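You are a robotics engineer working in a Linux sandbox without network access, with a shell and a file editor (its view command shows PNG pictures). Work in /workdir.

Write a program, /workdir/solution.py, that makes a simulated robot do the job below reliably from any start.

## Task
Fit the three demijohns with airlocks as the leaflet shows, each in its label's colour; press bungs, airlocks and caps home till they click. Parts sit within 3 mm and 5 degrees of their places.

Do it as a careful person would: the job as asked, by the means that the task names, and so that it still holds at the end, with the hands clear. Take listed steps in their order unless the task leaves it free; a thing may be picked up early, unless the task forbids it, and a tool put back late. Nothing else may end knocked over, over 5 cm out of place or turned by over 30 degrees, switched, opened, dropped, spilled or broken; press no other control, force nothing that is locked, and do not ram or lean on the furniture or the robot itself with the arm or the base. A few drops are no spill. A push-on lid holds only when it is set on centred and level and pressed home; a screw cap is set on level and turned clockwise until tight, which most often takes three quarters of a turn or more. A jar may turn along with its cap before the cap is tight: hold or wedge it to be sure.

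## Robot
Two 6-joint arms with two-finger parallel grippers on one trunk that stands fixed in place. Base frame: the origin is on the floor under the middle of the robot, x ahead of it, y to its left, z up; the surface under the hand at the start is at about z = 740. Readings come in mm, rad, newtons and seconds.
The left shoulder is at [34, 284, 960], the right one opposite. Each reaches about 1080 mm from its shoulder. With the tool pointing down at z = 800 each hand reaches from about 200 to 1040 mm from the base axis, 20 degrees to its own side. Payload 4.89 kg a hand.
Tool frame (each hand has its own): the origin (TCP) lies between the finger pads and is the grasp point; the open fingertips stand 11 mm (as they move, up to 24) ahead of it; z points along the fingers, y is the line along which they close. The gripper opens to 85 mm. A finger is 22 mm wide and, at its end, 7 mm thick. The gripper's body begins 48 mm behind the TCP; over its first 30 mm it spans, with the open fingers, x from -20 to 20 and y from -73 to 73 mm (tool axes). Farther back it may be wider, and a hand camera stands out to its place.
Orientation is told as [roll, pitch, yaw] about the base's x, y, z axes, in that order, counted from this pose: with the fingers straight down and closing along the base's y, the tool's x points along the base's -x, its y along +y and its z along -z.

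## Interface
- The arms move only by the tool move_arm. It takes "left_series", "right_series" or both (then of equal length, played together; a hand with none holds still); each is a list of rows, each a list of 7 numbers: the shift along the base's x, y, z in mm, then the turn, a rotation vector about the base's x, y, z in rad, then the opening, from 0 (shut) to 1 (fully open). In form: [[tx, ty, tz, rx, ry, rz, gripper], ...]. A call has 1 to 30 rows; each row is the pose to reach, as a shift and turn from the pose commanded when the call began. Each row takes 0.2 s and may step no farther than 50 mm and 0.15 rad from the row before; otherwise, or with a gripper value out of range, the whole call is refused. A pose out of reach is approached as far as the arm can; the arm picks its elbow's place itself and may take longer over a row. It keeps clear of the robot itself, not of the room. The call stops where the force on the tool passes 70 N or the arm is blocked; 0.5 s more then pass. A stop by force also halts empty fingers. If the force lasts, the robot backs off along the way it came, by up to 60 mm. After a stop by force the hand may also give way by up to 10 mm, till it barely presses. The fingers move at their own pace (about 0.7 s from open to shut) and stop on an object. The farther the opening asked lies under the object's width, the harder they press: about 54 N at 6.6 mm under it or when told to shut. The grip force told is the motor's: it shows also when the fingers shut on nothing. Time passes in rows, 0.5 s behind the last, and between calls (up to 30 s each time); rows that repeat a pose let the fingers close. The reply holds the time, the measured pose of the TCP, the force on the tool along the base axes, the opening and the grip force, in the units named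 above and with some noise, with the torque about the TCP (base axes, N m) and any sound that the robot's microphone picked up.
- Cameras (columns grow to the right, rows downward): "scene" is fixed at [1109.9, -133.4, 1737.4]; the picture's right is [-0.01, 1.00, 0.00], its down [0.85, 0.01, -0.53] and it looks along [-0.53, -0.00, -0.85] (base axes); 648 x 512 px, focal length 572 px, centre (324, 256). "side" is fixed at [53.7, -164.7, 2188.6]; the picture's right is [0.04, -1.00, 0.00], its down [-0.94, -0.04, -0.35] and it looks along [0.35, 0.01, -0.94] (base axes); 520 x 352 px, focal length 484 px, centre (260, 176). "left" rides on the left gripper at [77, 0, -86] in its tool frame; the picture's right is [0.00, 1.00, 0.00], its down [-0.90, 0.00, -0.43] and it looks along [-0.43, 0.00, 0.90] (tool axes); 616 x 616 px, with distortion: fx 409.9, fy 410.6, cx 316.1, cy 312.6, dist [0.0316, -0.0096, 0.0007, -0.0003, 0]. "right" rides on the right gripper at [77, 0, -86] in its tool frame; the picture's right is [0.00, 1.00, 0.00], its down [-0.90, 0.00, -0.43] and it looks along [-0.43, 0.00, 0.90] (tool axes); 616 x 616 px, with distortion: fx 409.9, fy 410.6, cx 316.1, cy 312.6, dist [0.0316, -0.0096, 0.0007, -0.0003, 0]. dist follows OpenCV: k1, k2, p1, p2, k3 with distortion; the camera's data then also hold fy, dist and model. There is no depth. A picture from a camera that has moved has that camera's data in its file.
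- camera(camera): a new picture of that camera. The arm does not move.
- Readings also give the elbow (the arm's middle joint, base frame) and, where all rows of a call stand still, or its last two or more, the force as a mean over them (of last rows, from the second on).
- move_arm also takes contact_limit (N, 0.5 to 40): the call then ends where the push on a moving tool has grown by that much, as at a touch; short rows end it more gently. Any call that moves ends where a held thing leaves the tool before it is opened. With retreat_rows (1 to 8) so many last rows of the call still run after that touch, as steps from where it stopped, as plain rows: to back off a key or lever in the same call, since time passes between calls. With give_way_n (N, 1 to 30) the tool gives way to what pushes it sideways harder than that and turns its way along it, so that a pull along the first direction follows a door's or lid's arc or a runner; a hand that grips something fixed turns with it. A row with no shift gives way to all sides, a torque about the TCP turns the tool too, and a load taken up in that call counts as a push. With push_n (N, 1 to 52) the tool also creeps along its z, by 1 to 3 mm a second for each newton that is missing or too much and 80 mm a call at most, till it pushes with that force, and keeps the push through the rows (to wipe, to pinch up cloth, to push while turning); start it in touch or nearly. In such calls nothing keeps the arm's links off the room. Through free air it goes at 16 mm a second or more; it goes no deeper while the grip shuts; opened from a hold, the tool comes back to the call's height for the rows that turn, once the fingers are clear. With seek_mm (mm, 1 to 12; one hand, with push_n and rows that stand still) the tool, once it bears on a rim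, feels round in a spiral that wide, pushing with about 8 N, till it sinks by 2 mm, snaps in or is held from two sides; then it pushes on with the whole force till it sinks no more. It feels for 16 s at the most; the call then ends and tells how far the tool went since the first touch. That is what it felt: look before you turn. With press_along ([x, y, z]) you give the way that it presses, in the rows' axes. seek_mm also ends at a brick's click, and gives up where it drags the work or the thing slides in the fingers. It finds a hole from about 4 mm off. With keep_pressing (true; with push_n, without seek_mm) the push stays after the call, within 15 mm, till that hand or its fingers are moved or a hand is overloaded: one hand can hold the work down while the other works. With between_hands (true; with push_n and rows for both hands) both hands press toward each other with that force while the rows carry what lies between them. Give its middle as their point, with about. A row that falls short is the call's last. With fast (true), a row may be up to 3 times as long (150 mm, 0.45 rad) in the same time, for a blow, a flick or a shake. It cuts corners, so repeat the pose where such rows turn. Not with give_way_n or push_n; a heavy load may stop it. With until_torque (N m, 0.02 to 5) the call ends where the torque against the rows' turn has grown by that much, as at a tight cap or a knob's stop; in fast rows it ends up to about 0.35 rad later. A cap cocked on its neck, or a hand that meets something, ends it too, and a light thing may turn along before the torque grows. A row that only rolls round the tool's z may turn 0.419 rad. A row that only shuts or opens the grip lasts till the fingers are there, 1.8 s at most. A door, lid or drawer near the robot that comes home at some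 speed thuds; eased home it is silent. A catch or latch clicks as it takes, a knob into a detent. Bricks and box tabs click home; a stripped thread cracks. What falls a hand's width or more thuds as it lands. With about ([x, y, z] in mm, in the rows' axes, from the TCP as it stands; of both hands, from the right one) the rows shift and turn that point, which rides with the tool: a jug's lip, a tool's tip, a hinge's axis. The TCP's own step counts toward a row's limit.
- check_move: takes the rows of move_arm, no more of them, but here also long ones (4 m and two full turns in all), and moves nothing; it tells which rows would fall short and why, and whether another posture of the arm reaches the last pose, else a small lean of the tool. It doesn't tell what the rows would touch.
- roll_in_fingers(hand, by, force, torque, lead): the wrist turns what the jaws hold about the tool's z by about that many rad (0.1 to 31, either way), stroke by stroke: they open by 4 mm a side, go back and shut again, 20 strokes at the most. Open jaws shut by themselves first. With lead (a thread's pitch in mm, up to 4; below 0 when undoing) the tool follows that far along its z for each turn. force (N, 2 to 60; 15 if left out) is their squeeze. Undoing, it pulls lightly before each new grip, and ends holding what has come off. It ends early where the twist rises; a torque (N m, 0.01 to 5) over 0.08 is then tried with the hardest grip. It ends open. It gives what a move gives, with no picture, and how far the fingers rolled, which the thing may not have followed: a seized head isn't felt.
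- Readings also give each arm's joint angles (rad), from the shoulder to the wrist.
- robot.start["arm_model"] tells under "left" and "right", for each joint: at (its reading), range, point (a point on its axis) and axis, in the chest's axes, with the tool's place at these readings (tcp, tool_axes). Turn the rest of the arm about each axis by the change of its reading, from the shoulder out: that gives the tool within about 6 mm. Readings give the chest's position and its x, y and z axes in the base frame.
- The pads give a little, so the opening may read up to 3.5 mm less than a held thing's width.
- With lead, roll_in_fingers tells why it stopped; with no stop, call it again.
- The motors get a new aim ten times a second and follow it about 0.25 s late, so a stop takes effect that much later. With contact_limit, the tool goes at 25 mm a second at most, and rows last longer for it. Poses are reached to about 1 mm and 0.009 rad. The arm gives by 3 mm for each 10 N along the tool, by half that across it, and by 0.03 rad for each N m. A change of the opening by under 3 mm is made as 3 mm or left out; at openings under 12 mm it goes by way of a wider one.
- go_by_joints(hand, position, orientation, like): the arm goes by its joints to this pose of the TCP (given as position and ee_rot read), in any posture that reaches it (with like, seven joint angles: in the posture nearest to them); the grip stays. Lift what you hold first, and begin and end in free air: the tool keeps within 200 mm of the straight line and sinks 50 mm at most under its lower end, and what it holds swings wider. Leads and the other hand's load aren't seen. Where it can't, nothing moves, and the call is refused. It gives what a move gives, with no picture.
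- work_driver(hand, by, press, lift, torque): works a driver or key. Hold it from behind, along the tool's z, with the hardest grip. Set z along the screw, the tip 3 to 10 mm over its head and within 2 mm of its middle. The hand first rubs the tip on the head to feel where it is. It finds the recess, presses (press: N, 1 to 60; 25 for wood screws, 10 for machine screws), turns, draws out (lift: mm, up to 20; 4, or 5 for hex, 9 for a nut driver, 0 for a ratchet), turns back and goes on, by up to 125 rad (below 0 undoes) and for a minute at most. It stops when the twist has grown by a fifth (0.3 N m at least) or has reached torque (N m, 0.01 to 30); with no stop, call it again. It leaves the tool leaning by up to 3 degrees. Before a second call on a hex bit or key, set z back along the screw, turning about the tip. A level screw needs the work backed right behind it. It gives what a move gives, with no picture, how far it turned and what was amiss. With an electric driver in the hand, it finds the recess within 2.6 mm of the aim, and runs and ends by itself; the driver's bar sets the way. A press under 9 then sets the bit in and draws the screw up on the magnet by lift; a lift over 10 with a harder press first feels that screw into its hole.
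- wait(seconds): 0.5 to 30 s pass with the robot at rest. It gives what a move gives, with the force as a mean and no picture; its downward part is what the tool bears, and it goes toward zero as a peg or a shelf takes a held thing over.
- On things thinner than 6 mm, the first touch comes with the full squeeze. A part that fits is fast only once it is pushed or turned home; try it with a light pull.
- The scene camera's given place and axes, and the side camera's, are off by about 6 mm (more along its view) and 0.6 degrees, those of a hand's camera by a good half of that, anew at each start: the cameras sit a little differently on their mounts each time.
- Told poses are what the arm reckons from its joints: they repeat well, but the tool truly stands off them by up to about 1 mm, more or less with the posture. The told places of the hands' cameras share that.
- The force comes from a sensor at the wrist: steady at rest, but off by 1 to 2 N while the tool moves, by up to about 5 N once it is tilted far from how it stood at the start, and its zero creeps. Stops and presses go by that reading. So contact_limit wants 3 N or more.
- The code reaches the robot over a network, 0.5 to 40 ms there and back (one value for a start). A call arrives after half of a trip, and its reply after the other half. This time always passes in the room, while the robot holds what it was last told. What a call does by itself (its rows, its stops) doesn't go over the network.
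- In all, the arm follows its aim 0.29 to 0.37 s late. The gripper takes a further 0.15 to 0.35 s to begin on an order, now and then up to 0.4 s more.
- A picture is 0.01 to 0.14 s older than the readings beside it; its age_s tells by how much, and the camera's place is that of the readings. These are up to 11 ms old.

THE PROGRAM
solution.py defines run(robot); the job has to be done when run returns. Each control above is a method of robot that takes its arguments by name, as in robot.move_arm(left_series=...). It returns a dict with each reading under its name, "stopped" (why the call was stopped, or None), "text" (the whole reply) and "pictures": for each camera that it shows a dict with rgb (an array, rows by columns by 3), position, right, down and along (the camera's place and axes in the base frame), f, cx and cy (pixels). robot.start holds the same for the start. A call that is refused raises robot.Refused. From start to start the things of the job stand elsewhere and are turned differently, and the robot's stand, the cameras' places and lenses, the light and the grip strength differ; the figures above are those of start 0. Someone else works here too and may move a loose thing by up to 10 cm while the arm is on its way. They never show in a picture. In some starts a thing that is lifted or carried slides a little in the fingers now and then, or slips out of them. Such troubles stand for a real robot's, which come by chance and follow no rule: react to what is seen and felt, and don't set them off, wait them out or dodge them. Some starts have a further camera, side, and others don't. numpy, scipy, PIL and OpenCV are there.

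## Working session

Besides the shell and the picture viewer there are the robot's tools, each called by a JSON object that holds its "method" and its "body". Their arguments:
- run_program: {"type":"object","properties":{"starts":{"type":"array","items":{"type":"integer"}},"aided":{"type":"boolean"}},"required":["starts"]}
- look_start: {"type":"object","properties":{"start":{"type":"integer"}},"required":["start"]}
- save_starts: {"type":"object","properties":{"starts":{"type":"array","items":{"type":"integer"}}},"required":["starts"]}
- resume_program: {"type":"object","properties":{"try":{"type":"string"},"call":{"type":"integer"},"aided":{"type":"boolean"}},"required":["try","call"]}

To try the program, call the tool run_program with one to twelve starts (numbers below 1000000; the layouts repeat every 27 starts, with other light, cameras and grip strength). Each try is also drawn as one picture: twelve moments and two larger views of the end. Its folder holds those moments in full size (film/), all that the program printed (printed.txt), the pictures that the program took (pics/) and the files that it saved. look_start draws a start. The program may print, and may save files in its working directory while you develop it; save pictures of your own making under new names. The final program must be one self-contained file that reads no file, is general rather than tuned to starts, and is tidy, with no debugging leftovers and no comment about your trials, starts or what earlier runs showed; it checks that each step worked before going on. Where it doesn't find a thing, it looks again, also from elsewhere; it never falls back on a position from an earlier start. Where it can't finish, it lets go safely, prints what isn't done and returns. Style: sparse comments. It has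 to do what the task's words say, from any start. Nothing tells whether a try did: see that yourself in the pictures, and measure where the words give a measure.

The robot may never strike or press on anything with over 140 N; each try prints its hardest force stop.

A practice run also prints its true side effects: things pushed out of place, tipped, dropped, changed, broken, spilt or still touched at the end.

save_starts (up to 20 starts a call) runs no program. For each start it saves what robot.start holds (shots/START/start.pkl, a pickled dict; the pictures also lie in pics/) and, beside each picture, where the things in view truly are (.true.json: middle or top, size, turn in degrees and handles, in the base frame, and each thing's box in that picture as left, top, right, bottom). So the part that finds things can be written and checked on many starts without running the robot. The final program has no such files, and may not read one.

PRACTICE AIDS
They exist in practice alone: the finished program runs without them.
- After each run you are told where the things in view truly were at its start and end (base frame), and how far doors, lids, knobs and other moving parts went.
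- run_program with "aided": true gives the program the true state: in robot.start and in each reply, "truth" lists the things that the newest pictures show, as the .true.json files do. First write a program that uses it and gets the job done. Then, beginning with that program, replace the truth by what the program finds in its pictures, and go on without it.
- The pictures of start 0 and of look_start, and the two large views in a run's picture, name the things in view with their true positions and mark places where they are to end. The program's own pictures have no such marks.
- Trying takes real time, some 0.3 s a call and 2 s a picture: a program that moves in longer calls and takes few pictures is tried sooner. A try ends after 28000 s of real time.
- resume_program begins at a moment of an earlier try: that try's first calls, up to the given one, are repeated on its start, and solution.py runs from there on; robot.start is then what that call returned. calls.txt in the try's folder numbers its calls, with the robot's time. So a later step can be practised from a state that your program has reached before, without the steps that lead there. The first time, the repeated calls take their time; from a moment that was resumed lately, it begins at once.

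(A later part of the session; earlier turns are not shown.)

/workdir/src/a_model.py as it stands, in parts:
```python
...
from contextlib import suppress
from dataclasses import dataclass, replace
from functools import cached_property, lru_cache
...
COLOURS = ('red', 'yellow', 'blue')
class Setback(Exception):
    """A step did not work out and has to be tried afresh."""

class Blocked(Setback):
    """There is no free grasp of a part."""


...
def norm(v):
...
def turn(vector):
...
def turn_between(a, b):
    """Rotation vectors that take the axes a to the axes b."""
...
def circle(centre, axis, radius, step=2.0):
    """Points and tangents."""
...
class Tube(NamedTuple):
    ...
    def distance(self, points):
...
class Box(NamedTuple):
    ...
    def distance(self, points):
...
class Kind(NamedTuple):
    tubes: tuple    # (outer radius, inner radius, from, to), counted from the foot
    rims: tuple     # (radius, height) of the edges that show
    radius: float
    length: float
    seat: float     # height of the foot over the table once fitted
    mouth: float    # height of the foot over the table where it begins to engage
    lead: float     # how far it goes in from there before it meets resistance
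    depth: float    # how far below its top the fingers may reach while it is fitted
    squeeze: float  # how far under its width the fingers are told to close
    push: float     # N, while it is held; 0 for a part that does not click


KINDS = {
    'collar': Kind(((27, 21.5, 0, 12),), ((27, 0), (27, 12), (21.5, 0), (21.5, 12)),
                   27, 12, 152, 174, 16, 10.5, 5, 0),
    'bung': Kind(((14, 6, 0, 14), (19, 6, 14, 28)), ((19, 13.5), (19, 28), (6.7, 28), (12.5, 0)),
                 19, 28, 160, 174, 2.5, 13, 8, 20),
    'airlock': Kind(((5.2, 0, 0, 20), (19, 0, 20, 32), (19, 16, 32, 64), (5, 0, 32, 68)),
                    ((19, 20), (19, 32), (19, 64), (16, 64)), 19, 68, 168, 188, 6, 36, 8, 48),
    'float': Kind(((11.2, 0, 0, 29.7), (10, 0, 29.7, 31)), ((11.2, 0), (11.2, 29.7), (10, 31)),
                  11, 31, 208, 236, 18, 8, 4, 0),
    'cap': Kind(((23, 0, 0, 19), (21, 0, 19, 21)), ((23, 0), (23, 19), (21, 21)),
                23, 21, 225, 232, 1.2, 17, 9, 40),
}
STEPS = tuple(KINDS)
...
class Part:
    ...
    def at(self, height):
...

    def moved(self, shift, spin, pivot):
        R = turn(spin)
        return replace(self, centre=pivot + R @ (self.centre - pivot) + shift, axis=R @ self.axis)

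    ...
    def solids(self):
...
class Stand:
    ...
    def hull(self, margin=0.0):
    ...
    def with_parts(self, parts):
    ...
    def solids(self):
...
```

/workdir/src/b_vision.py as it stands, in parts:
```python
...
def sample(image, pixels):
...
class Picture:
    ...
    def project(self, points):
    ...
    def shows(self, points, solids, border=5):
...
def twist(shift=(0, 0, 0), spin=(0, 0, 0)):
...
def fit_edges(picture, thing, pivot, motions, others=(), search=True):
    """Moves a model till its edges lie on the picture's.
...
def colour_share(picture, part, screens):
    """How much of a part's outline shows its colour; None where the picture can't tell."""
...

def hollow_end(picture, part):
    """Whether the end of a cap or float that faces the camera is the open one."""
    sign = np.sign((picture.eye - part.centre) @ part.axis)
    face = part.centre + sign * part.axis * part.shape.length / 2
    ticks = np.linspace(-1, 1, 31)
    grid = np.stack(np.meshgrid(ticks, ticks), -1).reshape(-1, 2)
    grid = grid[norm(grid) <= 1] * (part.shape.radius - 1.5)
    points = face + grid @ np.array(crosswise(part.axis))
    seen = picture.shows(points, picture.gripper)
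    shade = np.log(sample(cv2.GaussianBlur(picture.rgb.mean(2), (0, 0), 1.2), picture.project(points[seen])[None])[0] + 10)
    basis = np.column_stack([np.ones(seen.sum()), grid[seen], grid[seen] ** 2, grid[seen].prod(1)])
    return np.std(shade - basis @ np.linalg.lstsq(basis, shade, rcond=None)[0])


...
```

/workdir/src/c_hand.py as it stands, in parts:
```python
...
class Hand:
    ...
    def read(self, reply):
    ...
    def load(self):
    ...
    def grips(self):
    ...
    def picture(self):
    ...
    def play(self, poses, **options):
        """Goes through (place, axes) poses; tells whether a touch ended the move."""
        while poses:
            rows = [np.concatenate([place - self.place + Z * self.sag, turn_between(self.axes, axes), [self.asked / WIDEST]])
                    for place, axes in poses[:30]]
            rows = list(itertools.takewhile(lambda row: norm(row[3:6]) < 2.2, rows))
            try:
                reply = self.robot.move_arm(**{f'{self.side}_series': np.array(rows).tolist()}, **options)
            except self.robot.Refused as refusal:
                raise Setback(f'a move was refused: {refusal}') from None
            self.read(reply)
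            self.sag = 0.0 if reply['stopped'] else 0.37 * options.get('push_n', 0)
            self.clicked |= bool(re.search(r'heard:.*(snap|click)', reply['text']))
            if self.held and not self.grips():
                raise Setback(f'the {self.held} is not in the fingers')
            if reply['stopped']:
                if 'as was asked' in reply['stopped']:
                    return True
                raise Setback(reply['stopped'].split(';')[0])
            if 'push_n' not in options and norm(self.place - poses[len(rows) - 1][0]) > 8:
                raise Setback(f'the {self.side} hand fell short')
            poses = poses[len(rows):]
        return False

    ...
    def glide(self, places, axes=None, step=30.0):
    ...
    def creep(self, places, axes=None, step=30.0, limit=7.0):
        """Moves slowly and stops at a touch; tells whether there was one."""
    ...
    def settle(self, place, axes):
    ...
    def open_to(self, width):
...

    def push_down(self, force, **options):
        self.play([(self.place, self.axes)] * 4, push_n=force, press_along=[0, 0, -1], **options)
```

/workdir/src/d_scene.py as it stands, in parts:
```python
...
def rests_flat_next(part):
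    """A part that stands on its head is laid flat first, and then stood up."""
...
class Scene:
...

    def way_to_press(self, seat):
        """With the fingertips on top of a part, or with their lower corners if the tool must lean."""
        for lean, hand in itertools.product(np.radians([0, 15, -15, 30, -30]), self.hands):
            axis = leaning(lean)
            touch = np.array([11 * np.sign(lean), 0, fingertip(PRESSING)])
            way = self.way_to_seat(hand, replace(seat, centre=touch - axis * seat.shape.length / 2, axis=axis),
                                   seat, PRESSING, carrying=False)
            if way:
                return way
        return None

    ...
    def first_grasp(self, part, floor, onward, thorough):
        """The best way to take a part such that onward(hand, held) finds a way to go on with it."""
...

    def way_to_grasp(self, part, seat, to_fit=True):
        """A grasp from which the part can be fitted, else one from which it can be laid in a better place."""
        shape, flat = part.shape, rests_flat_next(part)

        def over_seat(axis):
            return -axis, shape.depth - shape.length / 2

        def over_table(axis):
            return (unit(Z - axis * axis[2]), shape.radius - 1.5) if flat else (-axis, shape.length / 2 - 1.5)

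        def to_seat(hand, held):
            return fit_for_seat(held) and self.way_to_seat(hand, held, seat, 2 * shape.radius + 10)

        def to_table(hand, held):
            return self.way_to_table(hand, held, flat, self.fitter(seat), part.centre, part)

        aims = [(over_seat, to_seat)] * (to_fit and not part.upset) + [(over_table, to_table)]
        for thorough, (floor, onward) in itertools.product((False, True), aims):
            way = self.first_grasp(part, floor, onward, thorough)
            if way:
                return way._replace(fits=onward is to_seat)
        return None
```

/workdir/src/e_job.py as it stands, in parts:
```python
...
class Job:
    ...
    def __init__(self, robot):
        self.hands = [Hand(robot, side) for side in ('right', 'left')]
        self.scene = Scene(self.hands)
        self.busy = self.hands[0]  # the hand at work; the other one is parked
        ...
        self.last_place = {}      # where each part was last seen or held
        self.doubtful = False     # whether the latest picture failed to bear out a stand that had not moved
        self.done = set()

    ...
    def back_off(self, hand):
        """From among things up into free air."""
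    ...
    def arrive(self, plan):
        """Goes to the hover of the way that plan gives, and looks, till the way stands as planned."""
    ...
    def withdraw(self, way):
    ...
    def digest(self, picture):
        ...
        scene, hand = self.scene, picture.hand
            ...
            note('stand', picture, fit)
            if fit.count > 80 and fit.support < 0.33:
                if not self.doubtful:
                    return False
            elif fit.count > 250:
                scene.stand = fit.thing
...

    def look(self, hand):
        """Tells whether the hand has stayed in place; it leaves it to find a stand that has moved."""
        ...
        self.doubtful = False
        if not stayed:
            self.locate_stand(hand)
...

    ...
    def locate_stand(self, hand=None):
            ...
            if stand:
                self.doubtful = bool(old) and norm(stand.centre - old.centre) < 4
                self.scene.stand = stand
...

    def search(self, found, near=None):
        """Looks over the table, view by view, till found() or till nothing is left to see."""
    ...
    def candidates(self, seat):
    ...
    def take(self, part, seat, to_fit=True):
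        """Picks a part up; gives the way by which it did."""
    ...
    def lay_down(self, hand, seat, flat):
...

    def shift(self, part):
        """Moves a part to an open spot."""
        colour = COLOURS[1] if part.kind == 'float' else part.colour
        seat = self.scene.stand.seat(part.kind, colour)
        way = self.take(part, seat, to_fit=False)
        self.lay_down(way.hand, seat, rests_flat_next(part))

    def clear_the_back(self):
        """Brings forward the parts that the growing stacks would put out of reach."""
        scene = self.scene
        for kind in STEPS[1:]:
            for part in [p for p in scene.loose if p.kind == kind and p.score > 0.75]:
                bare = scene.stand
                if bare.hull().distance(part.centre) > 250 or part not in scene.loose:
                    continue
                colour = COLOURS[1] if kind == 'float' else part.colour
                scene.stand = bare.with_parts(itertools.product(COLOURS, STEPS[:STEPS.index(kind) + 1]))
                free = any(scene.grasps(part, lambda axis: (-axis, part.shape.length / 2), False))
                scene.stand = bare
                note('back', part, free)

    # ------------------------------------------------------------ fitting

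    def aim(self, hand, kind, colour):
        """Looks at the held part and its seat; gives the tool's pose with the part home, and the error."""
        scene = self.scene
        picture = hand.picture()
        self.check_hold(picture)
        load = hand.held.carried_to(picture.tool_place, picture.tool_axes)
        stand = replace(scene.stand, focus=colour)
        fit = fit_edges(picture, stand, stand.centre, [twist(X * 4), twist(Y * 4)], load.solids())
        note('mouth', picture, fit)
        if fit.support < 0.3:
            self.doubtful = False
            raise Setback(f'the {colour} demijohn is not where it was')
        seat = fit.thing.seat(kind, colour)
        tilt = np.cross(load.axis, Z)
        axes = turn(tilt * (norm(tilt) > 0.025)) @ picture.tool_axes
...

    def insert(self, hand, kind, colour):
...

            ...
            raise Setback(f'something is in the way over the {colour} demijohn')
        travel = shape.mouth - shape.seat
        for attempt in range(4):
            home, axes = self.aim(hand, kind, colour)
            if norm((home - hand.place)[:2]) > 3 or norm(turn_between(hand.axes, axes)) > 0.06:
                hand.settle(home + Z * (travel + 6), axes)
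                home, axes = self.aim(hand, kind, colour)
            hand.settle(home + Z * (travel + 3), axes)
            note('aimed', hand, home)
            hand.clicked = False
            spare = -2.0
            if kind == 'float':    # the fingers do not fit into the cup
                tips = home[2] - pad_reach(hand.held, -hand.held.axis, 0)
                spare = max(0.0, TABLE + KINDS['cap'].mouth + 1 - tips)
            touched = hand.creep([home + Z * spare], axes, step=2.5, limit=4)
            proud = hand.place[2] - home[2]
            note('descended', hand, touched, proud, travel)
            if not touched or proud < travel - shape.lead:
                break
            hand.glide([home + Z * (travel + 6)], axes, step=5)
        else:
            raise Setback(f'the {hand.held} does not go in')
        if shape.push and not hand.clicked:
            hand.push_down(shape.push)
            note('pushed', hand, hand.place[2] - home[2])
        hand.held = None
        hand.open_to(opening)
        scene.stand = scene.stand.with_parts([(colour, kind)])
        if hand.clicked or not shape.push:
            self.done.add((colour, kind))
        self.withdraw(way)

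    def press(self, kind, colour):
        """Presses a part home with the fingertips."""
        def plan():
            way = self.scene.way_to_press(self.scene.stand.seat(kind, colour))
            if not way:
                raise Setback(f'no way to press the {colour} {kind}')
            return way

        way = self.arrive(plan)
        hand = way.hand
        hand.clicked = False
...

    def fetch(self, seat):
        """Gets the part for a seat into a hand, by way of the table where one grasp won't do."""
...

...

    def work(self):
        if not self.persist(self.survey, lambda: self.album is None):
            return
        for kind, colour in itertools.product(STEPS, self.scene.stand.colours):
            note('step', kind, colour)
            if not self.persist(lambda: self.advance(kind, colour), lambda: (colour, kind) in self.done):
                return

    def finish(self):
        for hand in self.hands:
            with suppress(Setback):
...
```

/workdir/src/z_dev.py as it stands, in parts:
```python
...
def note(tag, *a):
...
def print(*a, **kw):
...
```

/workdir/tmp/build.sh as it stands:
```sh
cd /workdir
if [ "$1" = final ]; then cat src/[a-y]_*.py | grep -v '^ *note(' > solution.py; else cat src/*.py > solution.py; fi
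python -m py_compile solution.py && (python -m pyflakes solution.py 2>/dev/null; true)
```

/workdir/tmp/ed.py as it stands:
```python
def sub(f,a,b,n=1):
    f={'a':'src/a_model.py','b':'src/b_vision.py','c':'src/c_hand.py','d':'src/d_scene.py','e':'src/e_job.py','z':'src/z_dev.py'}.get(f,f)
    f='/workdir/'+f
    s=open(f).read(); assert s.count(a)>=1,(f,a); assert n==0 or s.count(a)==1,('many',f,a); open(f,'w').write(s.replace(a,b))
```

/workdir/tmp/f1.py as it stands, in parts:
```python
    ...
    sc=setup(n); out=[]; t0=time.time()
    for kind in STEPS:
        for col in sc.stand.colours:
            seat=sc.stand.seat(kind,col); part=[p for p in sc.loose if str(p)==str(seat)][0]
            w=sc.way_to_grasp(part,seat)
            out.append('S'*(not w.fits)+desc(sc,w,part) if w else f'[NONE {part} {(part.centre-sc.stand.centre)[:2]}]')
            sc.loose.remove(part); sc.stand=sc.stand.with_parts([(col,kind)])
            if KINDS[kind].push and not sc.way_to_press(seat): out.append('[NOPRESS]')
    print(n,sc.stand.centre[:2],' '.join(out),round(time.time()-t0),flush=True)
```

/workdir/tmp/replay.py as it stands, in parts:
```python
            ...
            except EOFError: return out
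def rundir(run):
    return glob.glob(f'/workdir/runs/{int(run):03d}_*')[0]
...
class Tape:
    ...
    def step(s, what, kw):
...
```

View /workdir/tmp/a.jpg

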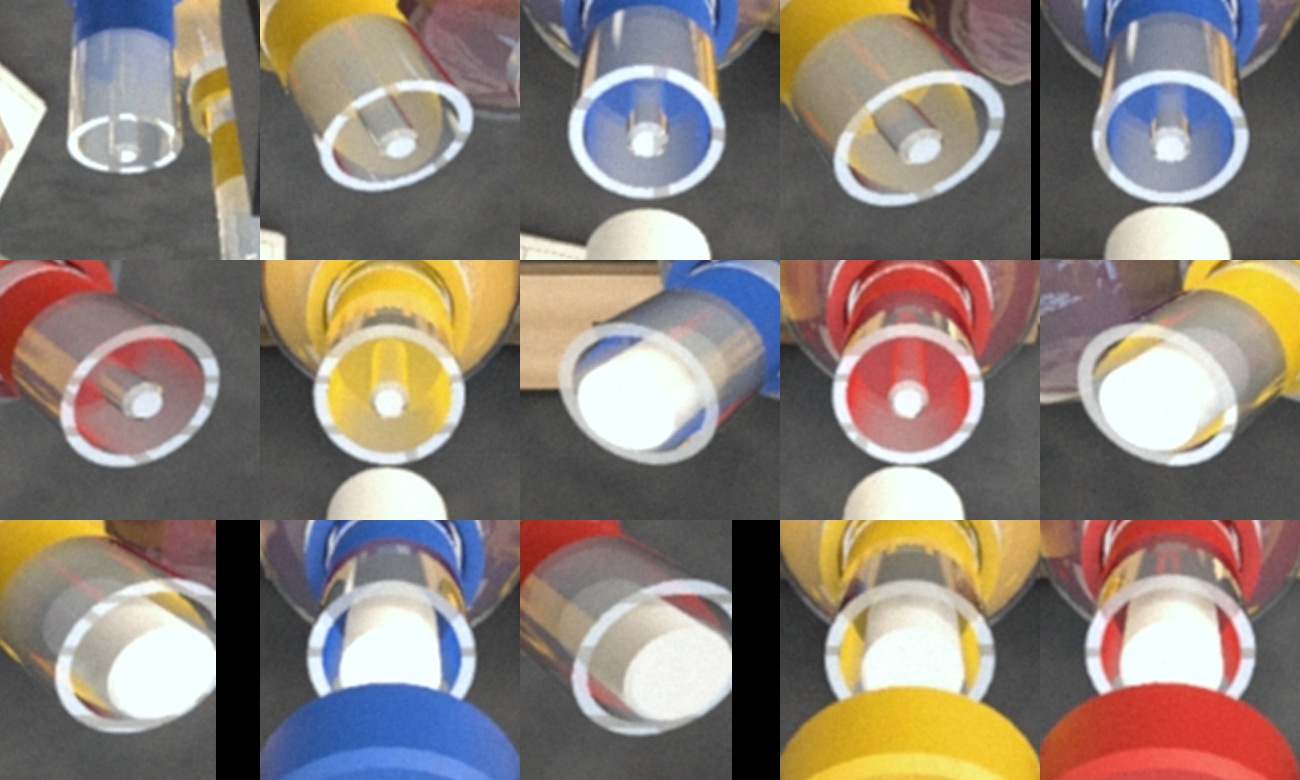

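```bash
cd /workdir && python - <<'E'
exec(open('tmp/ed.py').read())
import re
def between(f,a,b,new):
    f='/workdir/'+{'a':'src/a_model.py','b':'src/b_vision.py','c':'src/c_hand.py','d':'src/d_scene.py','e':'src/e_job.py','z':'src/z_dev.py'}[f]
    s=open(f).read(); i=s.index(a); j=s.index(b,i); open(f,'w').write(s[:i]+new+s[j:])
open('tmp/ed.py','a').write('''
def between(f,a,b,new):
    f='/workdir/'+{'a':'src/a_model.py','b':'src/b_vision.py','c':'src/c_hand.py','d':'src/d_scene.py','e':'src/e_job.py','z':'src/z_dev.py'}[f]
    s=open(f).read(); assert s.count(a)==1,(f,a); i=s.index(a); j=s.index(b,i); open(f,'w').write(s[:i]+new+s[j:])
''')
sub('b',"def hollow_end(",'''def is_seated(picture, seat, stand):
    """Whether the picture shows a part on its seat; a float's top is plain white, an empty cup is not."""
    screens = stand.without(seat).solids()
    if seat.kind != 'float':
        return (colour_share(picture, seat, screens) or 0) > 0.6
    points = np.concatenate([circle(seat.at(seat.shape.length), Z, radius)[0] for radius in (3, 6)])
    low, high = np.percentile(sample(picture.rgb, picture.project(points)[None]).min(-1), (15, 85))
    return picture.shows(points, picture.gripper).all() and low > max(0.86 * high, 110)


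def hollow_end(''')
sub('a','''    def moved(self, shift, spin, pivot):
        return replace(self, centre=pivot + turn(spin) @ (self.centre - pivot) + shift,
''','''    def without(self, seat):
        return replace(self, fitted=frozenset((colour, kind) for colour, kind in self.fitted
                                              if norm(self.seat(kind, colour).centre - seat.centre) > 8))

    def moved(self, shift, spin, pivot):
        return replace(self, centre=pivot + turn(spin) @ (self.centre - pivot) + shift,
''')
between('c',"            if reply['stopped']:\n                if 'as was","            if 'push_n' not in","""            stopped = reply['stopped'] or ''
            if 'as was asked' in stopped:
                return True
            if 'left the tool' in stopped and not self.held:    # the fingertips have come off what they pressed
                poses = poses[np.argmin([norm(place - self.place) for place, _ in poses]):]
                continue
            if stopped:
                raise Setback(stopped.split(';')[0])
""")
sub('c',"""    def push_down(self, force, **options):
        self.play([(self.place, self.axes)] * 4,""","""    def push_down(self, force, **options):
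        self.play([(self.place, self.axes)] * 5,""")
sub('d',"""    def way_to_press(self, seat):""","""    def way_to_press(self, seat, first):""")
sub('d',"np.radians([0, 15, -15, 30, -30]), self.hands):","np.radians([0, 15, -15, 30, -30]), (first, self.other(first))):")
sub('d',"""    def way_to_grasp(self, part, seat, to_fit=True):""","""    def stays_free(self, part):
        \"\"\"Whether a part can still be taken with ease once all stacks have their full height.\"\"\"
        later = copy(self)
        later.stand = self.stand.with_parts(itertools.product(COLOURS, STEPS))
        later.loose = [part]
        floor = part.shape.depth - part.shape.length / 2
        return bool(later.first_grasp(part, lambda axis: (-axis, floor), lambda hand, held: True, False))

    def way_to_grasp(self, part, seat, to_fit=True):""")
sub('a',"from dataclasses","from copy import copy\nfrom dataclasses")
sub('e',"if fit.count > 80 and fit.support < 0.33:","if fit.count > 80 and fit.support < 0.5:")
between('e',"    def shift(self, part):","    # ------------------------------------------------------------ fitting",'''    def shift(self, part):
        """Moves a part to an open spot."""
        seat = self.scene.stand.seat(part.kind, COLOURS[1] if part.kind == 'float' else part.colour)
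        way = self.take(part, seat, to_fit=False)
        self.lay_down(way.hand, seat, rests_flat_next(part))

    def clear_the_back(self):
        """Brings forward the parts that the growing stacks would put out of reach."""
        scene = self.scene
        for part in list(scene.loose):
            if part.kind != 'collar' and scene.stand.hull().distance(part.centre) < 200 and not scene.stays_free(part):
                note('back', part)
                try:
                    self.shift(part)
                except Setback as setback:
                    self.recover(setback)
                    self.let_go()

    def make_room(self, part):
        """Moves the nearest neighbour of a part away, or has a closer look if there is none to move."""
        for other in sorted(self.scene.loose, key=lambda p: norm(p.centre - part.centre)):
            if 1 < norm(other.centre - part.centre) < 120:
                with suppress(Blocked):
                    return self.shift(other)
        looks = itertools.count()
        self.search(lambda gain: next(looks) > 1, part.centre)
        raise Setback(f'there is no free grasp of the {part}')

    def let_go(self):
        """Sets down what is held."""
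        hand = self.busy
        self.persist(lambda: self.lay_down(hand, hand.load, hand.held.kind == 'airlock'), lambda: not hand.held)

''')
between('e',"        stand = replace(scene.stand, focus=colour)","        tilt = np.cross",'''        stand = replace(scene.stand, focus=colour)
        fit = fit_edges(picture, stand, stand.centre, [twist(X * 5), twist(Y * 5)], load.solids())
        note('mouth', picture, fit)
        if fit.support < (0.25 if self.confirmed else 0.4):
            raise Astray(f'the {colour} demijohn is not where it was')
        scene.stand = replace(fit.thing, focus='')
        seat = scene.stand.seat(kind, colour)
''')
between('e',"        travel = shape.mouth - shape.seat\n","    def fetch(self",'''        for attempt in range(4):
            if self.engage(hand, kind, colour, attempt):
                break
        else:
            raise Setback(f'the {hand.held} does not go in')
        hand.held = None
        hand.open_to(opening)
        scene.stand = scene.stand.with_parts([(colour, kind)])
        self.confirmed = False
        if hand.clicked:
            self.done.add((colour, kind))
        self.withdraw(way)
        if not shape.push and is_seated(hand.picture(), scene.stand.seat(kind, colour), scene.stand):
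            self.done.add((colour, kind))

    def engage(self, hand, kind, colour, attempt):
        """Lowers the held part onto its seat and pushes it; lifts it again unless it has gone in."""
        shape = KINDS[kind]
        travel = shape.mouth - shape.seat
        home, axes = self.aim(hand, kind, colour)
        if norm((home - hand.place)[:2]) > 3 or norm(turn_between(hand.axes, axes)) > 0.06:
            hand.settle(home + Z * (travel + 6), axes)
            home, axes = self.aim(hand, kind, colour)
        hand.settle(home + Z * (travel + 3), axes)
        note('aimed', hand, home)
        hand.clicked = False
        touched = hand.creep([home - Z * 5], axes, step=2.5, limit=4)
        proud = hand.place[2] - home[2]
        note('descended', hand, touched, proud, travel)
        if not touched and not hand.clicked:
            raise Astray(f'the {hand.held} finds no seat')
        if shape.push and not hand.clicked and proud < travel + 4:
            if attempt:
                hand.push_down(shape.push, seek_mm=4)
            elif proud < travel - shape.lead:
                hand.push_down(shape.push)
            proud = hand.place[2] - home[2]
            note('pushed', hand, proud)
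        if hand.clicked or proud < shape.proud:
            return True
        hand.glide([home + Z * (travel + 6)], axes, step=5)
        return False

    def confirm(self, kind, colour):
        """Looks whether a part is on its seat, and presses it home with the fingertips if it is to click."""
        scene = self.scene

        def plan():
            way = scene.way_to_press(scene.stand.seat(kind, colour), self.busy)
            if not way:
                raise Setback(f'no way to the {colour} {kind}')
            return way

        way = self.arrive(plan)
        hand, seat = way.hand, scene.stand.seat(kind, colour)
        if seat.shape.push:
            hand.clicked = False
            if hand.creep(way.places[1:2]):
                raise Setback(f'something is in the way over the {colour} demijohn')
            there = hand.creep([way.places[2] - Z * 4], step=3, limit=4)
            note('touched', hand, there, hand.place[2] - way.places[2][2])
            if there:
                hand.push_down(52)
            home = hand.clicked or there and hand.place[2] - way.places[2][2] < 0.5
            note('pressed', hand, hand.place[2] - way.places[2][2])
        else:
            there = home = is_seated(hand.picture(), seat, scene.stand)
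        if home:
            self.done.add((colour, kind))
        elif not there:
            scene.stand = scene.stand.without(seat)
        if seat.shape.push:
            self.withdraw(way)
        if not home:
            raise Setback(f'the {seat} is not home')

''')
between('e',"    def fetch(self","    def work(self",'''    def fetch(self, kind, colour):
        """Gets the part for a seat into a hand, by way of the table where one grasp won't do."""
        scene = self.scene
        seat = scene.stand.seat(kind, colour)
        if not self.candidates(seat):
            self.search(lambda gain: self.candidates(seat), self.last_place.get(str(seat)))
        parts = self.candidates(seat)
        if not parts:    # it may have fallen onto its seat
            scene.stand = scene.stand.with_parts([(colour, kind)])
            raise Setback(f'the {seat} is not on the table')
        part = min(parts, key=lambda p: norm(p.centre - seat.centre) - 2000 * min(p.score, 0.8))
        try:
            way = self.take(part, seat)
        except Blocked as blocked:
            return self.make_room(*blocked.args)
        if not way.fits:
            self.lay_down(way.hand, seat, rests_flat_next(part))

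    def advance(self, kind, colour):
        """Takes the next step towards having this part fitted."""
        seat = self.scene.stand.seat(kind, colour)
        hand = self.busy
        if hand.held and str(hand.held) != str(seat):
            self.let_go()
        elif hand.held:
            try:
                self.insert(hand, kind, colour)
            except Awkward:
                self.lay_down(hand, seat, kind == 'airlock')
        elif (colour, kind) in self.scene.stand.fitted:
            self.confirm(kind, colour)
        else:
            self.fetch(kind, colour)

    def recover(self, setback):
        print(f'Trying again: {setback}')
        hand = self.busy
        if hand.held and not hand.grips():
            self.last_place[str(hand.held)] = hand.load.centre
            hand.held = None
        with suppress(Setback):
            self.back_off(hand)
            if isinstance(setback, Astray):
                self.locate_stand(hand)
            else:
                self.look(hand)

    def persist(self, step, finished):
        """Repeats a step till the work is finished; tells whether it is."""
        setbacks = 0
        for _ in range(4 * self.TRIES):
            if finished() or setbacks == self.TRIES:
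                break
            try:
                step()
            except Setback as setback:
                setbacks += 1
                self.recover(setback)
        return finished()

''')
sub('e',"""        for kind, colour in itertools.product(STEPS, self.scene.stand.colours):
            note('step', kind, colour)
            if not self.persist(lambda: self.advance(kind, colour), lambda: (colour, kind) in self.done):
                return

    def finish(self):
""","""        for kind in STEPS:
            if kind in ('collar', 'airlock'):
                self.clear_the_back()
            for colour in self.scene.stand.colours:
                note('step', kind, colour)
                if not self.persist(lambda: self.advance(kind, colour), lambda: (colour, kind) in self.done):
                    return

    def finish(self):
        self.let_go()
""")
sub('e',"""        self.doubtful = False     # whether the latest picture failed to bear out a stand that had not moved
""","""        self.confirmed = False    # whether a search has just found the stand where it was thought to be
""")
sub('e',"""                if not self.doubtful:
                    return False
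""","""                if not self.confirmed or fit.support < 0.3:
                    return False
""")
sub('e',"""        self.doubtful = False
        if not stayed:""","""        if not stayed:""")
sub('e',"self.doubtful = bool(old) and","self.confirmed = bool(old) and")
sub('a','''class Blocked(''','''class Astray(Setback):
    """The stand seems not to be where it was."""


class Blocked(''')
sub('a',"""    depth: float ""","""    proud: float    # how far above its seat it may be let go
    depth: float """)
sub('a',"27, 12, 152, 174, 16, 10.5,","27, 12, 152, 174, 16, 4, 10.5,")
sub('a',"19, 28, 160, 174, 2.5, 13,","19, 28, 160, 174, 2.5, 9, 13,")
sub('a',"19, 68, 168, 188, 6, 36, 8, 48","19, 68, 168, 188, 6, 4, 36, 8, 50")
sub('a',"11, 31, 208, 236, 18, 8,","11, 31, 208, 236, 18, 9, 8,")
sub('a',"23, 21, 225, 232, 1.2, 17, 9, 40","23, 21, 225, 232, -2, 3.5, 17, 9, 45")
E
bash tmp/build.sh; sed -n '/def digest/,/def views/p' src/e_job.py
```

```text
    def digest(self, picture):
        """Takes in what a picture shows; tells whether the stand is where it was."""
        scene, hand = self.scene, picture.hand
        if hand.held:
            self.check_hold(picture)
        load = hand.held and hand.held.carried_to(picture.tool_place, picture.tool_axes)
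        if scene.stand:
            fit = track_stand(picture, scene.stand, scene.stand.centre, load.solids() if load else [],
                              5.0 if self.album is None else 14.0)
            note('stand', picture, fit)
            if fit.count > 80 and fit.support < 0.5:
                if not self.confirmed or fit.support < 0.3:
                    return False
            elif fit.count > 250:
                scene.stand = fit.thing
        scene.take_in(picture, load)
        return True

    def look(self, hand):
        """Tells whether the hand has stayed in place; it leaves it to find a stand that has moved."""
        picture = hand.picture()
        if self.album is not None:
            self.album.append(picture.afresh())
        stayed = self.digest(picture)
        if not stayed:
            self.locate_stand(hand)
        return stayed

    def views(self, hands, spots, screens):
```

```bash
cd /workdir && python - <<'E'
exec(open('tmp/ed.py').read())
between('a',"    def without(self, seat):","    def moved(self, shift, spin, pivot):\n        return replace(self, centre=pivot + turn(spin) @ (self.centre - pivot) + shift,\n                       yaw","""    def without(self, kind, colour):
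        return replace(self, fitted=self.fitted - {(colour, kind)})

""")
between('b',"def is_seated(","    points = np.concatenate([circle(seat",'''def is_seated(picture, stand, kind, colour):
    """Whether the picture shows a part on its seat; a float's top is plain white, an empty cup is not."""
    seat = stand.seat(kind, colour)
    if kind != 'float':
        return (colour_share(picture, seat, stand.without(kind, colour).solids()) or 0) > 0.6
''')
sub('e',"is_seated(hand.picture(), scene.stand.seat(kind, colour), scene.stand)","is_seated(hand.picture(), scene.stand, kind, colour)")
sub('e',"is_seated(hand.picture(), seat, scene.stand)","is_seated(hand.picture(), scene.stand, kind, colour)")
sub('e',"scene.stand.without(seat)","scene.stand.without(kind, colour)")
sub('e',"elif proud < travel - shape.lead:","elif proud < shape.entered:")
sub('a',"    lead: float     # how far it goes in from there before it meets resistance","    entered: float  # how far above its seat it may be pushed without feeling round first")
sub('a',"152, 174, 16, 4,","152, 174, 0, 4,")
sub('a',"160, 174, 2.5, 9,","160, 174, 11.5, 9,")
sub('a',"168, 188, 6, 4,","168, 188, 14, 4,")
sub('a',"208, 236, 18, 9,","208, 236, 0, 9,")
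sub('a',"225, 232, -2, 3.5,","225, 232, 9, 3.5,")
E
bash tmp/build.sh
```

```text
(no output)
```

{"method": "run_program", "body": {"starts": [8,16,19,3], "aided": true}}

```text
start 8: the program ran to its end; ended at 737 s after 375 calls; force stops 0; side effects: none; picture: runs/014_start8/film.png
truly, at the start (base frame, mm): red neck collar middle [589.0, 121.0, 746.0], turned -179.0 degrees; bell float middle [890.0, 94.0, 755.0], turned -102.0 degrees; yellow neck collar middle [932.0, -64.0, 746.0], turned -59.0 degrees; bell float middle [781.0, -412.0, 755.0], turned -57.0 degrees; blue neck collar middle [958.0, 126.0, 746.0], turned -94.0 degrees; bell float middle [725.0, -456.0, 755.0], turned -167.0 degrees; red bung middle [849.0, 183.0, 754.0], turned -10.0 degrees; red airlock middle [976.0, -395.0, 759.0], turned 19.0 degrees; red dust cap middle [963.0, -183.0, 750.0], turned 96.0 degrees; yellow bung middle [726.0, 112.0, 754.0], turned -75.0 degrees; yellow airlock middle [550.0, -393.0, 759.0], turned -42.0 degrees; yellow dust cap middle [723.0, -562.0, 750.0], turned 5.0 degrees; blue bung middle [633.0, -168.0, 754.0], turned -40.0 degrees; blue airlock middle [972.0, -270.0, 759.0], turned -10.0 degrees; blue dust cap middle [657.0, -368.0, 750.0], turned -176.0 degrees
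truly, at the end (base frame, mm): red neck collar middle [820.0, -20.0, 898.0], turned -179.0 degrees; bell float middle [890.0, 94.0, 755.0], turned -102.0 degrees; yellow neck collar middle [820.0, -139.0, 898.0], turned 111.0 degrees; bell float middle [781.0, -412.0, 755.0], turned -57.0 degrees; blue neck collar middle [820.0, -260.0, 898.0], turned -108.0 degrees; bell float middle [725.0, -456.0, 755.0], turned -167.0 degrees; red bung middle [820.0, -20.0, 914.0], turned -10.0 degrees; red airlock middle [976.0, -395.0, 759.0], turned 19.0 degrees; red dust cap middle [963.0, -183.0, 750.0], turned 96.0 degrees; yellow bung middle [820.0, -140.0, 914.0], turned -75.0 degrees; yellow airlock middle [549.0, -388.0, 759.0], turned 47.0 degrees; yellow dust cap middle [723.0, -562.0, 750.0], turned 5.0 degrees; blue bung middle [820.0, -260.0, 914.0], turned -41.0 degrees; blue airlock middle [575.0, -150.0, 759.0], turned -63.0 degrees; blue dust cap middle [657.0, -368.0, 750.0], turned -176.0 degrees
Trying again: the white float is not where it was
Trying again: stopped in row 5 (right hand): the arm was blocked (forearm on something outside)
Trying again: the blue demijohn is not where it was
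Trying again: stopped in row 5 (right hand): the arm was blocked (forearm on something outside)
Trying again: stopped in row 5 (right hand): the arm was blocked (forearm on something outside)
Trying again: stopped in row 5 (right hand): the arm was blocked (forearm on something outside)
Trying again: stopped in row 5 (right hand): the arm was blocked (forearm on something outside)
Trying again: stopped in row 5 (right hand): the arm was blocked (forearm on something outside)
Trying again: stopped in row 5 (right hand): the arm was blocked (forearm on something outside)
Trying again: stopped in row 5 (right hand): the arm was blocked (forearm on something outside)
Not done: red airlock, yellow airlock, blue airlock, red float, yellow float, blue float, red cap, yellow cap, blue cap
calls 375 pics 102 clock 737 real 845 in robot 722

start 16: the program ran to its end; ended at 735 s after 341 calls; force stops 0; side effects: none; picture: runs/014_start16/film.png
truly, at the start (base frame, mm): red neck collar middle [484.0, 311.0, 746.0], turned 43.0 degrees; bell float middle [621.0, 338.0, 755.0], turned 124.0 degrees; yellow neck collar middle [519.0, 133.0, 746.0], turned 157.0 degrees; bell float middle [701.0, -306.0, 755.0], turned 133.0 degrees; blue neck collar middle [812.0, 273.0, 746.0], turned -59.0 degrees; bell float middle [514.0, -176.0, 755.0], turned 148.0 degrees; red bung middle [718.0, 356.0, 754.0], turned 33.0 degrees; red airlock middle [869.0, -192.0, 759.0], turned -35.0 degrees; red dust cap middle [588.0, -28.0, 750.0], turned -60.0 degrees; yellow bung middle [598.0, 220.0, 754.0], turned -110.0 degrees; yellow airlock middle [824.0, -95.0, 759.0], turned -134.0 degrees; yellow dust cap middle [595.0, -194.0, 750.0], turned 2.0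 degrees; blue bung middle [818.0, 186.0, 754.0], turned -164.0 degrees; blue airlock middle [565.0, -375.0, 759.0], turned 27.0 degrees; blue dust cap middle [859.0, 42.0, 750.0], turned 113.0 degrees; demijohn stand middle [720.0, 10.0, 827.0], turned -90.0 degrees
truly, at the end (base frame, mm): red neck collar middle [721.0, 130.0, 898.0], turned 28.0 degrees; bell float middle [621.0, 338.0, 755.0], turned 124.0 degrees; yellow neck collar middle [721.0, 10.0, 898.0], turned 158.0 degrees; bell float middle [701.0, -306.0, 755.0], turned 133.0 degrees; blue neck collar middle [721.0, -110.0, 898.0], turned -134.0 degrees; bell float middle [514.0, -176.0, 755.0], turned 148.0 degrees; red bung middle [720.0, 130.0, 914.0], turned 32.0 degrees; red airlock middle [869.0, -192.0, 759.0], turned -35.0 degrees; red dust cap middle [588.0, -28.0, 750.0], turned -60.0 degrees; yellow bung middle [720.0, 10.0, 914.0], turned -108.0 degrees; yellow airlock middle [824.0, -95.0, 759.0], turned -134.0 degrees; yellow dust cap middle [595.0, -194.0, 750.0], turned 2.0 degrees; blue bung middle [720.0, -110.0, 914.0], turned -149.0 degrees; blue airlock middle [397.0, 52.0, 759.0], turned 144.0 degrees; blue dust cap middle [859.0, 42.0, 750.0], turned 113.0 degrees
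Trying again: stopped in row 5 (right hand): it sank and bears again, or is held from two sides
Trying again: stopped in row 5 (right hand): it sank and bears again, or is held from two sides
Trying again: stopped in row 5 (right hand): it sank and bears again, or is held from two sides
Trying again: stopped in row 5 (right hand): it sank and bears again, or is held from two sides
Trying again: stopped in row 5 (right hand): it sank and bears again, or is held from two sides
Trying again: stopped in row 5 (right hand): it sank and bears again, or is held from two sides
Trying again: stopped in row 5 (right hand): it sank and bears again, or is held from two sides
Trying again: stopped in row 5 (right hand): it sank and bears again, or is held from two sides
Trying again: stopped in row 5 (right hand): it sank and bears again, or is held from two sides
Not done: red airlock, yellow airlock, blue airlock, red float, yellow float, blue float, red cap, yellow cap, blue cap
calls 341 pics 90 clock 735 real 844 in robot 727

start 19: the program ran to its end; ended at 1105 s after 625 calls; force stops 0; side effects: none; picture: runs/014_start19/film.png
truly, at the start (base frame, mm): red neck collar middle [896.0, 169.0, 746.0], turned 129.0 degrees; bell float middle [931.0, -19.0, 755.0], turned 42.0 degrees; yellow neck collar middle [949.0, -199.0, 746.0], turned -147.0 degrees; bell float middle [714.0, -33.0, 755.0], turned 97.0 degrees; blue neck collar middle [502.0, -26.0, 746.0], turned 69.0 degrees; bell float middle [723.0, -89.0, 755.0], turned 28.0 degrees; red bung middle [704.0, 92.0, 754.0], turned 94.0 degrees; red airlock middle [518.0, -360.0, 759.0], turned -9.0 degrees; red dust cap middle [700.0, -636.0, 750.0], turned 20.0 degrees; yellow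 bung middle [606.0, -101.0, 754.0], turned 163.0 degrees; yellow airlock middle [663.0, -180.0, 759.0], turned -86.0 degrees; yellow dust cap middle [555.0, -272.0, 750.0], turned 43.0 degrees; blue bung middle [1023.0, 80.0, 754.0], turned 86.0 degrees; blue airlock middle [731.0, -477.0, 759.0], turned 152.0 degrees; blue dust cap middle [1024.0, -497.0, 750.0], turned -113.0 degrees; demijohn stand middle [820.0, -190.0, 827.0], turned -90.0 degrees
truly, at the end (base frame, mm): red neck collar middle [819.0, -70.0, 898.0], turned 129.0 degrees; bell float middle [819.0, -70.0, 964.0], turned 83.0 degrees; yellow neck collar middle [821.0, -190.0, 898.0], turned 78.0 degrees; bell float middle [820.0, -191.0, 964.0], turned 157.0 degrees; blue neck collar middle [820.0, -310.0, 898.0], turned 70.0 degrees; bell float middle [820.0, -310.0, 964.0], turned 26.0 degrees; red bung middle [820.0, -70.0, 914.0], turned 94.0 degrees; red airlock middle [820.0, -70.0, 942.0], turned 150.0 degrees; red dust cap middle [575.0, -151.0, 750.0], turned 136.0 degrees; yellow bung middle [820.0, -190.0, 914.0], turned 163.0 degrees; yellow airlock middle [820.0, -190.0, 942.0], turned -179.0 degrees; yellow dust cap middle [820.0, -190.0, 976.0], turned 44.0 degrees; blue bung middle [820.0, -310.0, 914.0], turned 73.0 degrees; blue airlock middle [820.0, -310.0, 942.0], turned -162.0 degrees; blue dust cap middle [820.0, -310.0, 976.0], turned -102.0 degrees
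Trying again: the blue airlock is not in the fingers
Trying again: the white float is not between the fingers
Trying again: the red cap is not in the fingers
Trying again: the red cap does not go in
Trying again: the red cap does not go in
Trying again: the red cap does not go in
Trying again: the red cap does not go in
Trying again: the red cap does not go in
Trying again: the red cap does not go in
Trying again: the red cap does not go in
Trying again: the red cap does not go in
Not done: red cap
calls 625 pics 163 clock 1105 real 1426 in robot 1273

start 3: the program ran to its end; ended at 809 s after 388 calls; force stops 0; side effects: none; picture: runs/014_start3/film.png
truly, at the start (base frame, mm): red neck collar middle [787.0, 89.0, 746.0], turned -26.0 degrees; bell float middle [610.0, -229.0, 755.0], turned -95.0 degrees; yellow neck collar middle [935.0, 4.0, 746.0], turned -136.0 degrees; bell float middle [553.0, -58.0, 755.0], turned -160.0 degrees; blue neck collar middle [630.0, -42.0, 746.0], turned -1.0 degrees; bell float middle [882.0, -268.0, 755.0], turned 156.0 degrees; red bung middle [649.0, 202.0, 754.0], turned -59.0 degrees; red airlock middle [514.0, -327.0, 759.0], turned -172.0 degrees; red dust cap middle [575.0, -627.0, 750.0], turned -77.0 degrees; yellow bung middle [617.0, 137.0, 754.0], turned 9.0 degrees; yellow airlock middle [873.0, -717.0, 759.0], turned 90.0 degrees; yellow dust cap middle [883.0, -390.0, 750.0], turned -72.0 degrees; blue bung middle [617.0, 68.0, 754.0], turned 138.0 degrees; blue airlock middle [726.0, -511.0, 759.0], turned -115.0 degrees; blue dust cap middle [605.0, -504.0, 750.0], turned 36.0 degrees
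truly, at the end (base frame, mm): red neck collar middle [770.0, -120.0, 898.0], turned -41.0 degrees; bell float middle [610.0, -229.0, 755.0], turned -95.0 degrees; yellow neck collar middle [770.0, -239.0, 898.0], turned -166.0 degrees; bell float middle [553.0, -58.0, 755.0], turned -160.0 degrees; blue neck collar middle [771.0, -360.0, 898.0], turned -166.0 degrees; bell float middle [425.0, 24.0, 755.0], turned -128.0 degrees; red bung middle [770.0, -120.0, 914.0], turned -59.0 degrees; red airlock middle [513.0, -317.0, 759.0], turned -81.0 degrees; red dust cap middle [575.0, -627.0, 750.0], turned -77.0 degrees; yellow bung middle [770.0, -240.0, 915.0], turned -7.0 degrees; yellow airlock middle [502.0, -152.0, 759.0], turned 122.0 degrees; yellow dust cap middle [883.0, -390.0, 750.0], turned -72.0 degrees; blue bung middle [770.0, -360.0, 915.0], turned 108.0 degrees; blue airlock middle [769.0, -360.0, 943.0], turned -166.0 degrees; blue dust cap middle [605.0, -504.0, 750.0], turned 36.0 degrees
Trying again: the blue demijohn is not where it was
Trying again: stopped in row 5 (right hand): it sank and bears again, or is held from two sides
Trying again: stopped in row 5 (right hand): it sank and bears again, or is held from two sides
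Trying again: the yellow demijohn is not where it was
Trying again: stopped in row 5 (right hand): it sank and bears again, or is held from two sides
Trying again: stopped in row 5 (right hand): it sank and bears again, or is held from two sides
Trying again: stopped in row 5 (right hand): it sank and bears again, or is held from two sides
Trying again: stopped in row 5 (right hand): it sank and bears again, or is held from two sides
Trying again: stopped in row 5 (right hand): it sank and bears again, or is held from two sides
Trying again: stopped in row 5 (right hand): it sank and bears again, or is held from two sides
Trying again: stopped in row 5 (right hand): it sank and bears again, or is held from two sides
Not done: red airlock, yellow airlock, red float, yellow float, blue float, red cap, yellow cap, blue cap
calls 388 pics 107 clock 809 real 990 in robot 878
```

```bash
cd /workdir; sed -i 's|def rundir(run):|def rundir(run):\n    if ":" in str(run): return "/workdir/runs/%03d_start%s"%(int(run.split(":")[0]),run.split(":")[1])|' tmp/replay.py
cat > tmp/log.sh <<'E'
# log.sh RUN:START [FROM_CALL [TO_CALL]]
f=$(ls -d /workdir/runs/$(printf %03d ${1%:*})_start${1#*:})/log.txt
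awk -v a=${2:-0} -v b=${3:-99999} '{n=substr($1,2)+0} /^\[/ && n>=a && n<=b' $f | grep -v 'changed by as much' | sed 's/; the commanded pose .*//; s/  */ /g; s/\[ /[/g; s/ \]/]/g' | cut -c1-${W:-190}
E
sed -i 's|glob.glob(f./workdir/runs/{int(sys.argv\[1\]):03d}_\*.)\[0\]|"/workdir/runs/%03d_start%s"%(int(sys.argv[1].split(":")[0]),sys.argv[1].split(":")[1])|' tmp/tape.py
bash tmp/log.sh 14:8 | sed -n '/= airlock blue/,$p' | head -42; echo; bash tmp/log.sh 14:16 | sed -n '/= airlock blue/,$p' | head -30
```

```text
[231 p61 494s] ===== airlock blue real 498 in robot 392
[235 p62 504s] grasp right [521.2 -64.8 772.1] hover [0.2 -0.3 105.] z [-0. 0. -10.] x [6. -8. -0.] gap 47 held [10. 0. 12.9] fits err [0.1 -0.8 0.1] tilt 90/90
[237 p63 508s] at grasp 0.81/176 0.66 [527.6 -73. 759.1] err [0.6 -1. 0.1] tilt 90/90
[243 p64 519s] hold 0.76/159 moved [-0.7 -0.1 1.8] 0.5deg err [2. 0.7 0.9] tilt 1/1 w 36.8 27.9
[244 p64 520s] seat right [804.7 -259.3 951.4] hover [-63.9 0. 89.4] z [10. -0. 0.1] x [0.1 0. -10.] gap 23 held [9.5 -0.1 14.8] 
[246 p65 525s] hold 0.80/157 moved [-0. -0. 0.] 0.0deg err [1.7 0.6 1.] tilt 0/0 w 36.8 27.4
[246 p65 525s] mouth right 0.47/92 [819.6 -139.5] -0.1 err [-0.4 0.5] -0.1
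[246 p65 525s] aimed off [0.1 0.1 26.4]
[247 p65 526s] descended 1.0 19.3 20.0 F [2.7, 1.6, -1.8] w 36.8 27.8
[247 p65 526s] pushed 19.3 F [2.7, 1.6, -1.8] w 36.8 27.8
[249 p66 528s] hold 0.83/160 moved [0.1 0. -0.1] -0.1deg err [1.7 0.6 1.2] tilt 0/1 w 36.8 27.6
[249 p66 528s] mouth right 0.47/92 [819.5 -140.1] -0.1 err [-0.5 -0.1] -0.1
[250 p66 529s] aimed off [0.3 0.2 23.3]
[251 p66 530s] descended 1.0 18.9 20.0 F [3.7, 2.5, -1.9] w 36.8 27.3
[252 p66 535s] . the right tool went since the first touch: [0.9, 0.1, -17.3] | the right forearm leant on something, up to 76 N | heard: snap | hardest press of base, trunk or arm so far: 7
[252 p66 535s] !!! Trying again: stopped in row 5 (right hand): the arm was blocked (forearm on something outside)
[253 p66 539s] . the right forearm leant on something, up to 35 N | heard: pop | hardest press of base, trunk or arm so far: 74 N | stops so far: 1
[254 p67 539s] hold 0.77/161 moved [-0.4 -0. -0.1] 2.0deg err [2.1 -0.1 1.9] tilt 0/0 w 36.8 27.1
[255 p67 541s] . hardest press of base, trunk or arm so far: 74 N | stops so far: 1
[256 p68 541s] hold 0.76/159 moved [-0. 0. 0.] 0.0deg err [1.3 -0.1 1.] tilt 0/0 w 36.8 27.1
[257 p68 542s] . hardest press of base, trunk or arm so far: 74 N | stops so far: 1
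[257 p68 542s] seat right [804.3 -259.9 950.5] hover [-72.2 0. 95.2] z [10. 0. 0.4] x [0.4 -0. -10.] gap 20 held [9.2 -0.1 14.6] 
[258 p68 547s] . hardest press of base, trunk or arm so far: 74 N | stops so far: 1
[259 p69 547s] hold 0.79/159 moved [-0.1 0. 0.1] -0.1deg err [2.5 0.8 0.8] tilt 0/0 w 36.8 27.6
[259 p69 547s] mouth right 0.43/90 [820.1 -139.6] -0.1 err [0.1 0.4] -0.1
[260 p69 548s] . hardest press of base, trunk or arm so far: 74 N | stops so far: 1
[260 p69 548s] aimed off [0.4 0. 23.6]
[261 p69 550s] descended 1.0 18.0 20.0 F [3.6, 2.8, -3.2] w 36.8 27.0
[261 p69 550s] pushed 18.0 F [3.6, 2.8, -3.2] w 36.8 27.0
[262 p69 551s] . hardest press of base, trunk or arm so far: 74 N | stops so far: 1
[263 p70 551s] hold 0.80/159 moved [0. -0. -0.1] -0.1deg err [2.1 0.6 1.] tilt 0/0 w 36.8 27.7
[263 p70 551s] mouth right 0.36/90 [819.3 -139.6] -0.1 err [-0.7 0.4] -0.1
[263 p70 551s] !!! Trying again: the blue demijohn is not where it was
[264 p70 555s] . hardest press of base, trunk or arm so far: 74 N | stops so far: 1
[265 p70 558s] . hardest press of base, trunk or arm so far: 74 N | stops so far: 1
[266 p71 558s] found right 0.56/604 [820. -139.3] 0.1 err [-0. 0.7] 0.1
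[266 p71 558s] hold 0.77/159 moved [0.1 -0. -0.2] 0.0deg err [-0.2 0.3 -1.4] tilt 93/93 w 36.8 27.3
[266 p71 558s] stand right 0.75/417 [820. -139.3] 0.2 err [-0. 0.7] 0.2
[267 p71 563s] . hardest press of base, trunk or arm so far: 74 N | stops so far: 1
[268 p72 563s] hold 0.79/159 moved [-0.1 0. 0.2] 0.1deg err [1.7 0.3 1.4] tilt 0/0 w 36.8 27.8
[269 p72 564s] . hardest press of base, trunk or arm so far: 74 N | stops so far: 1
[269 p72 564s] seat right [805.3 -259.1 950.5] hover [-72.2 0. 95.2] z [10. -0. 0.4] x [0.4 0. -10.] gap 20 held [9.2 -0.1 14.7] 

[193 p49 411s] ===== airlock blue real 426 in robot 328
[198 p50 428s] grasp right [556.6 -380.4 771.9] hover [0. 0. 105.] z [0. 0. -10.] x [8.9 4.6 0.] gap 47 held [10. 0. 12.9] fits err [0.5 -0.8 0.] tilt 90/90
[200 p51 433s] at grasp 0.81/173 0.67 [565.3 -375.6 759.] err [0.3 -0.6 0.] tilt 90/90
[206 p52 445s] hold 0.83/172 moved [0.3 -0.3 0.1] -0.7deg err [1. -0.1 0.6] tilt 1/1 w 38.1 47.6
[207 p52 446s] seat right [707.6 -112.6 952.] hover [-61.2 -16.4 90.] z [9.7 2.6 -0.1] x [-0.1 -0. -10.] gap 22 held [9.9 -0.3 13.1] 
[209 p53 451s] hold 0.77/171 moved [0.1 0. -0.1] -0.1deg err [0.6 -0.3 0.5] tilt 0/1 w 38.1 47.7
[209 p53 451s] mouth right 0.59/90 [719.2 9.7] 0.2 err [-0.8 -0.3] 0.2
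[210 p53 452s] aimed off [-0.1 -0.4 23.2]
[211 p53 454s] descended 1.0 16.2 20.0 F [2.2, 0.1, -6.0] w 38.1 48.0
[211 p53 454s] pushed 16.2 F [2.2, 0.1, -6.0] w 38.1 48.0
[213 p54 455s] hold 0.77/171 moved [-0. 0. 0.1] 0.0deg err [0.2 -0.2 -0.] tilt 0/1 w 38.1 47.4
[213 p54 455s] mouth right 0.60/90 [719.1 9.8] 0.2 err [-0.9 -0.2] 0.2
[213 p54 455s] aimed off [0.3 -0.3 25.9]
[214 p54 458s] descended 1.0 1.9 20.0 F [2.3, -0.4, -5.3] w 38.1 46.7
[215 p54 466s] . the right tool went since the first touch: [0.7, -0.1, -2.5] | heard: snap | stopped in row 5 (right hand): it sank and bears again, or is held from two sides
[215 p54 466s] !!! Trying again: stopped in row 5 (right hand): it sank and bears again, or is held from two sides
[216 p54 471s] . heard: pop
[217 p55 471s] hold 0.85/171 moved [-0.8 0.1 -0.5] 2.8deg err [0.7 -0.3 1.1] tilt 0/0 w 37.5 47.2
[219 p56 473s] hold 0.84/169 moved [0. 0. 0.] 0.0deg err [0.2 0.1 0.7] tilt 0/0 w 37.5 46.7
[220 p56 475s] seat right [707.1 -113.4 950.7] hover [-69.6 -18.6 95.4] z [9.7 2.6 0.4] x [0.4 0.1 -10.] gap 21 held [9.2 -0.1 12.5] 
[222 p57 479s] hold 0.89/169 moved [0. 0. -0.] -0.1deg err [0.4 -0.6 0.4] tilt 0/0 w 37.5 47.5
[222 p57 479s] mouth right 0.56/86 [718.1 9.8] 0.2 err [-1.9 -0.2] 0.2
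[224 p57 482s] aimed off [-0. -0.6 23.2]
[225 p57 483s] descended 1.0 18.0 20.0 F [2.4, -0.2, -6.4] w 37.5 46.9
[225 p57 483s] pushed 18.0 F [2.4, -0.2, -6.4] w 37.5 46.9
[227 p58 484s] hold 0.86/171 moved [-0. -0. 0.] -0.0deg err [0.3 -0.7 0.3] tilt 1/1 w 37.5 46.7
[227 p58 484s] mouth right 0.50/90 [718.4 9.7] 0.2 err [-1.6 -0.3] 0.2
[228 p58 486s] aimed off [-0.2 -0.1 22.8]
[229 p58 487s] descended 1.0 19.0 20.0 F [3.6, -0.6, -7.0] w 37.5 47.3
[230 p58 491s] . the right tool went since the first touch: [0.8, 0.1, -18.7] | heard: snap | stopped in row 5 (right hand): it sank and bears again, or is held from two sides
```

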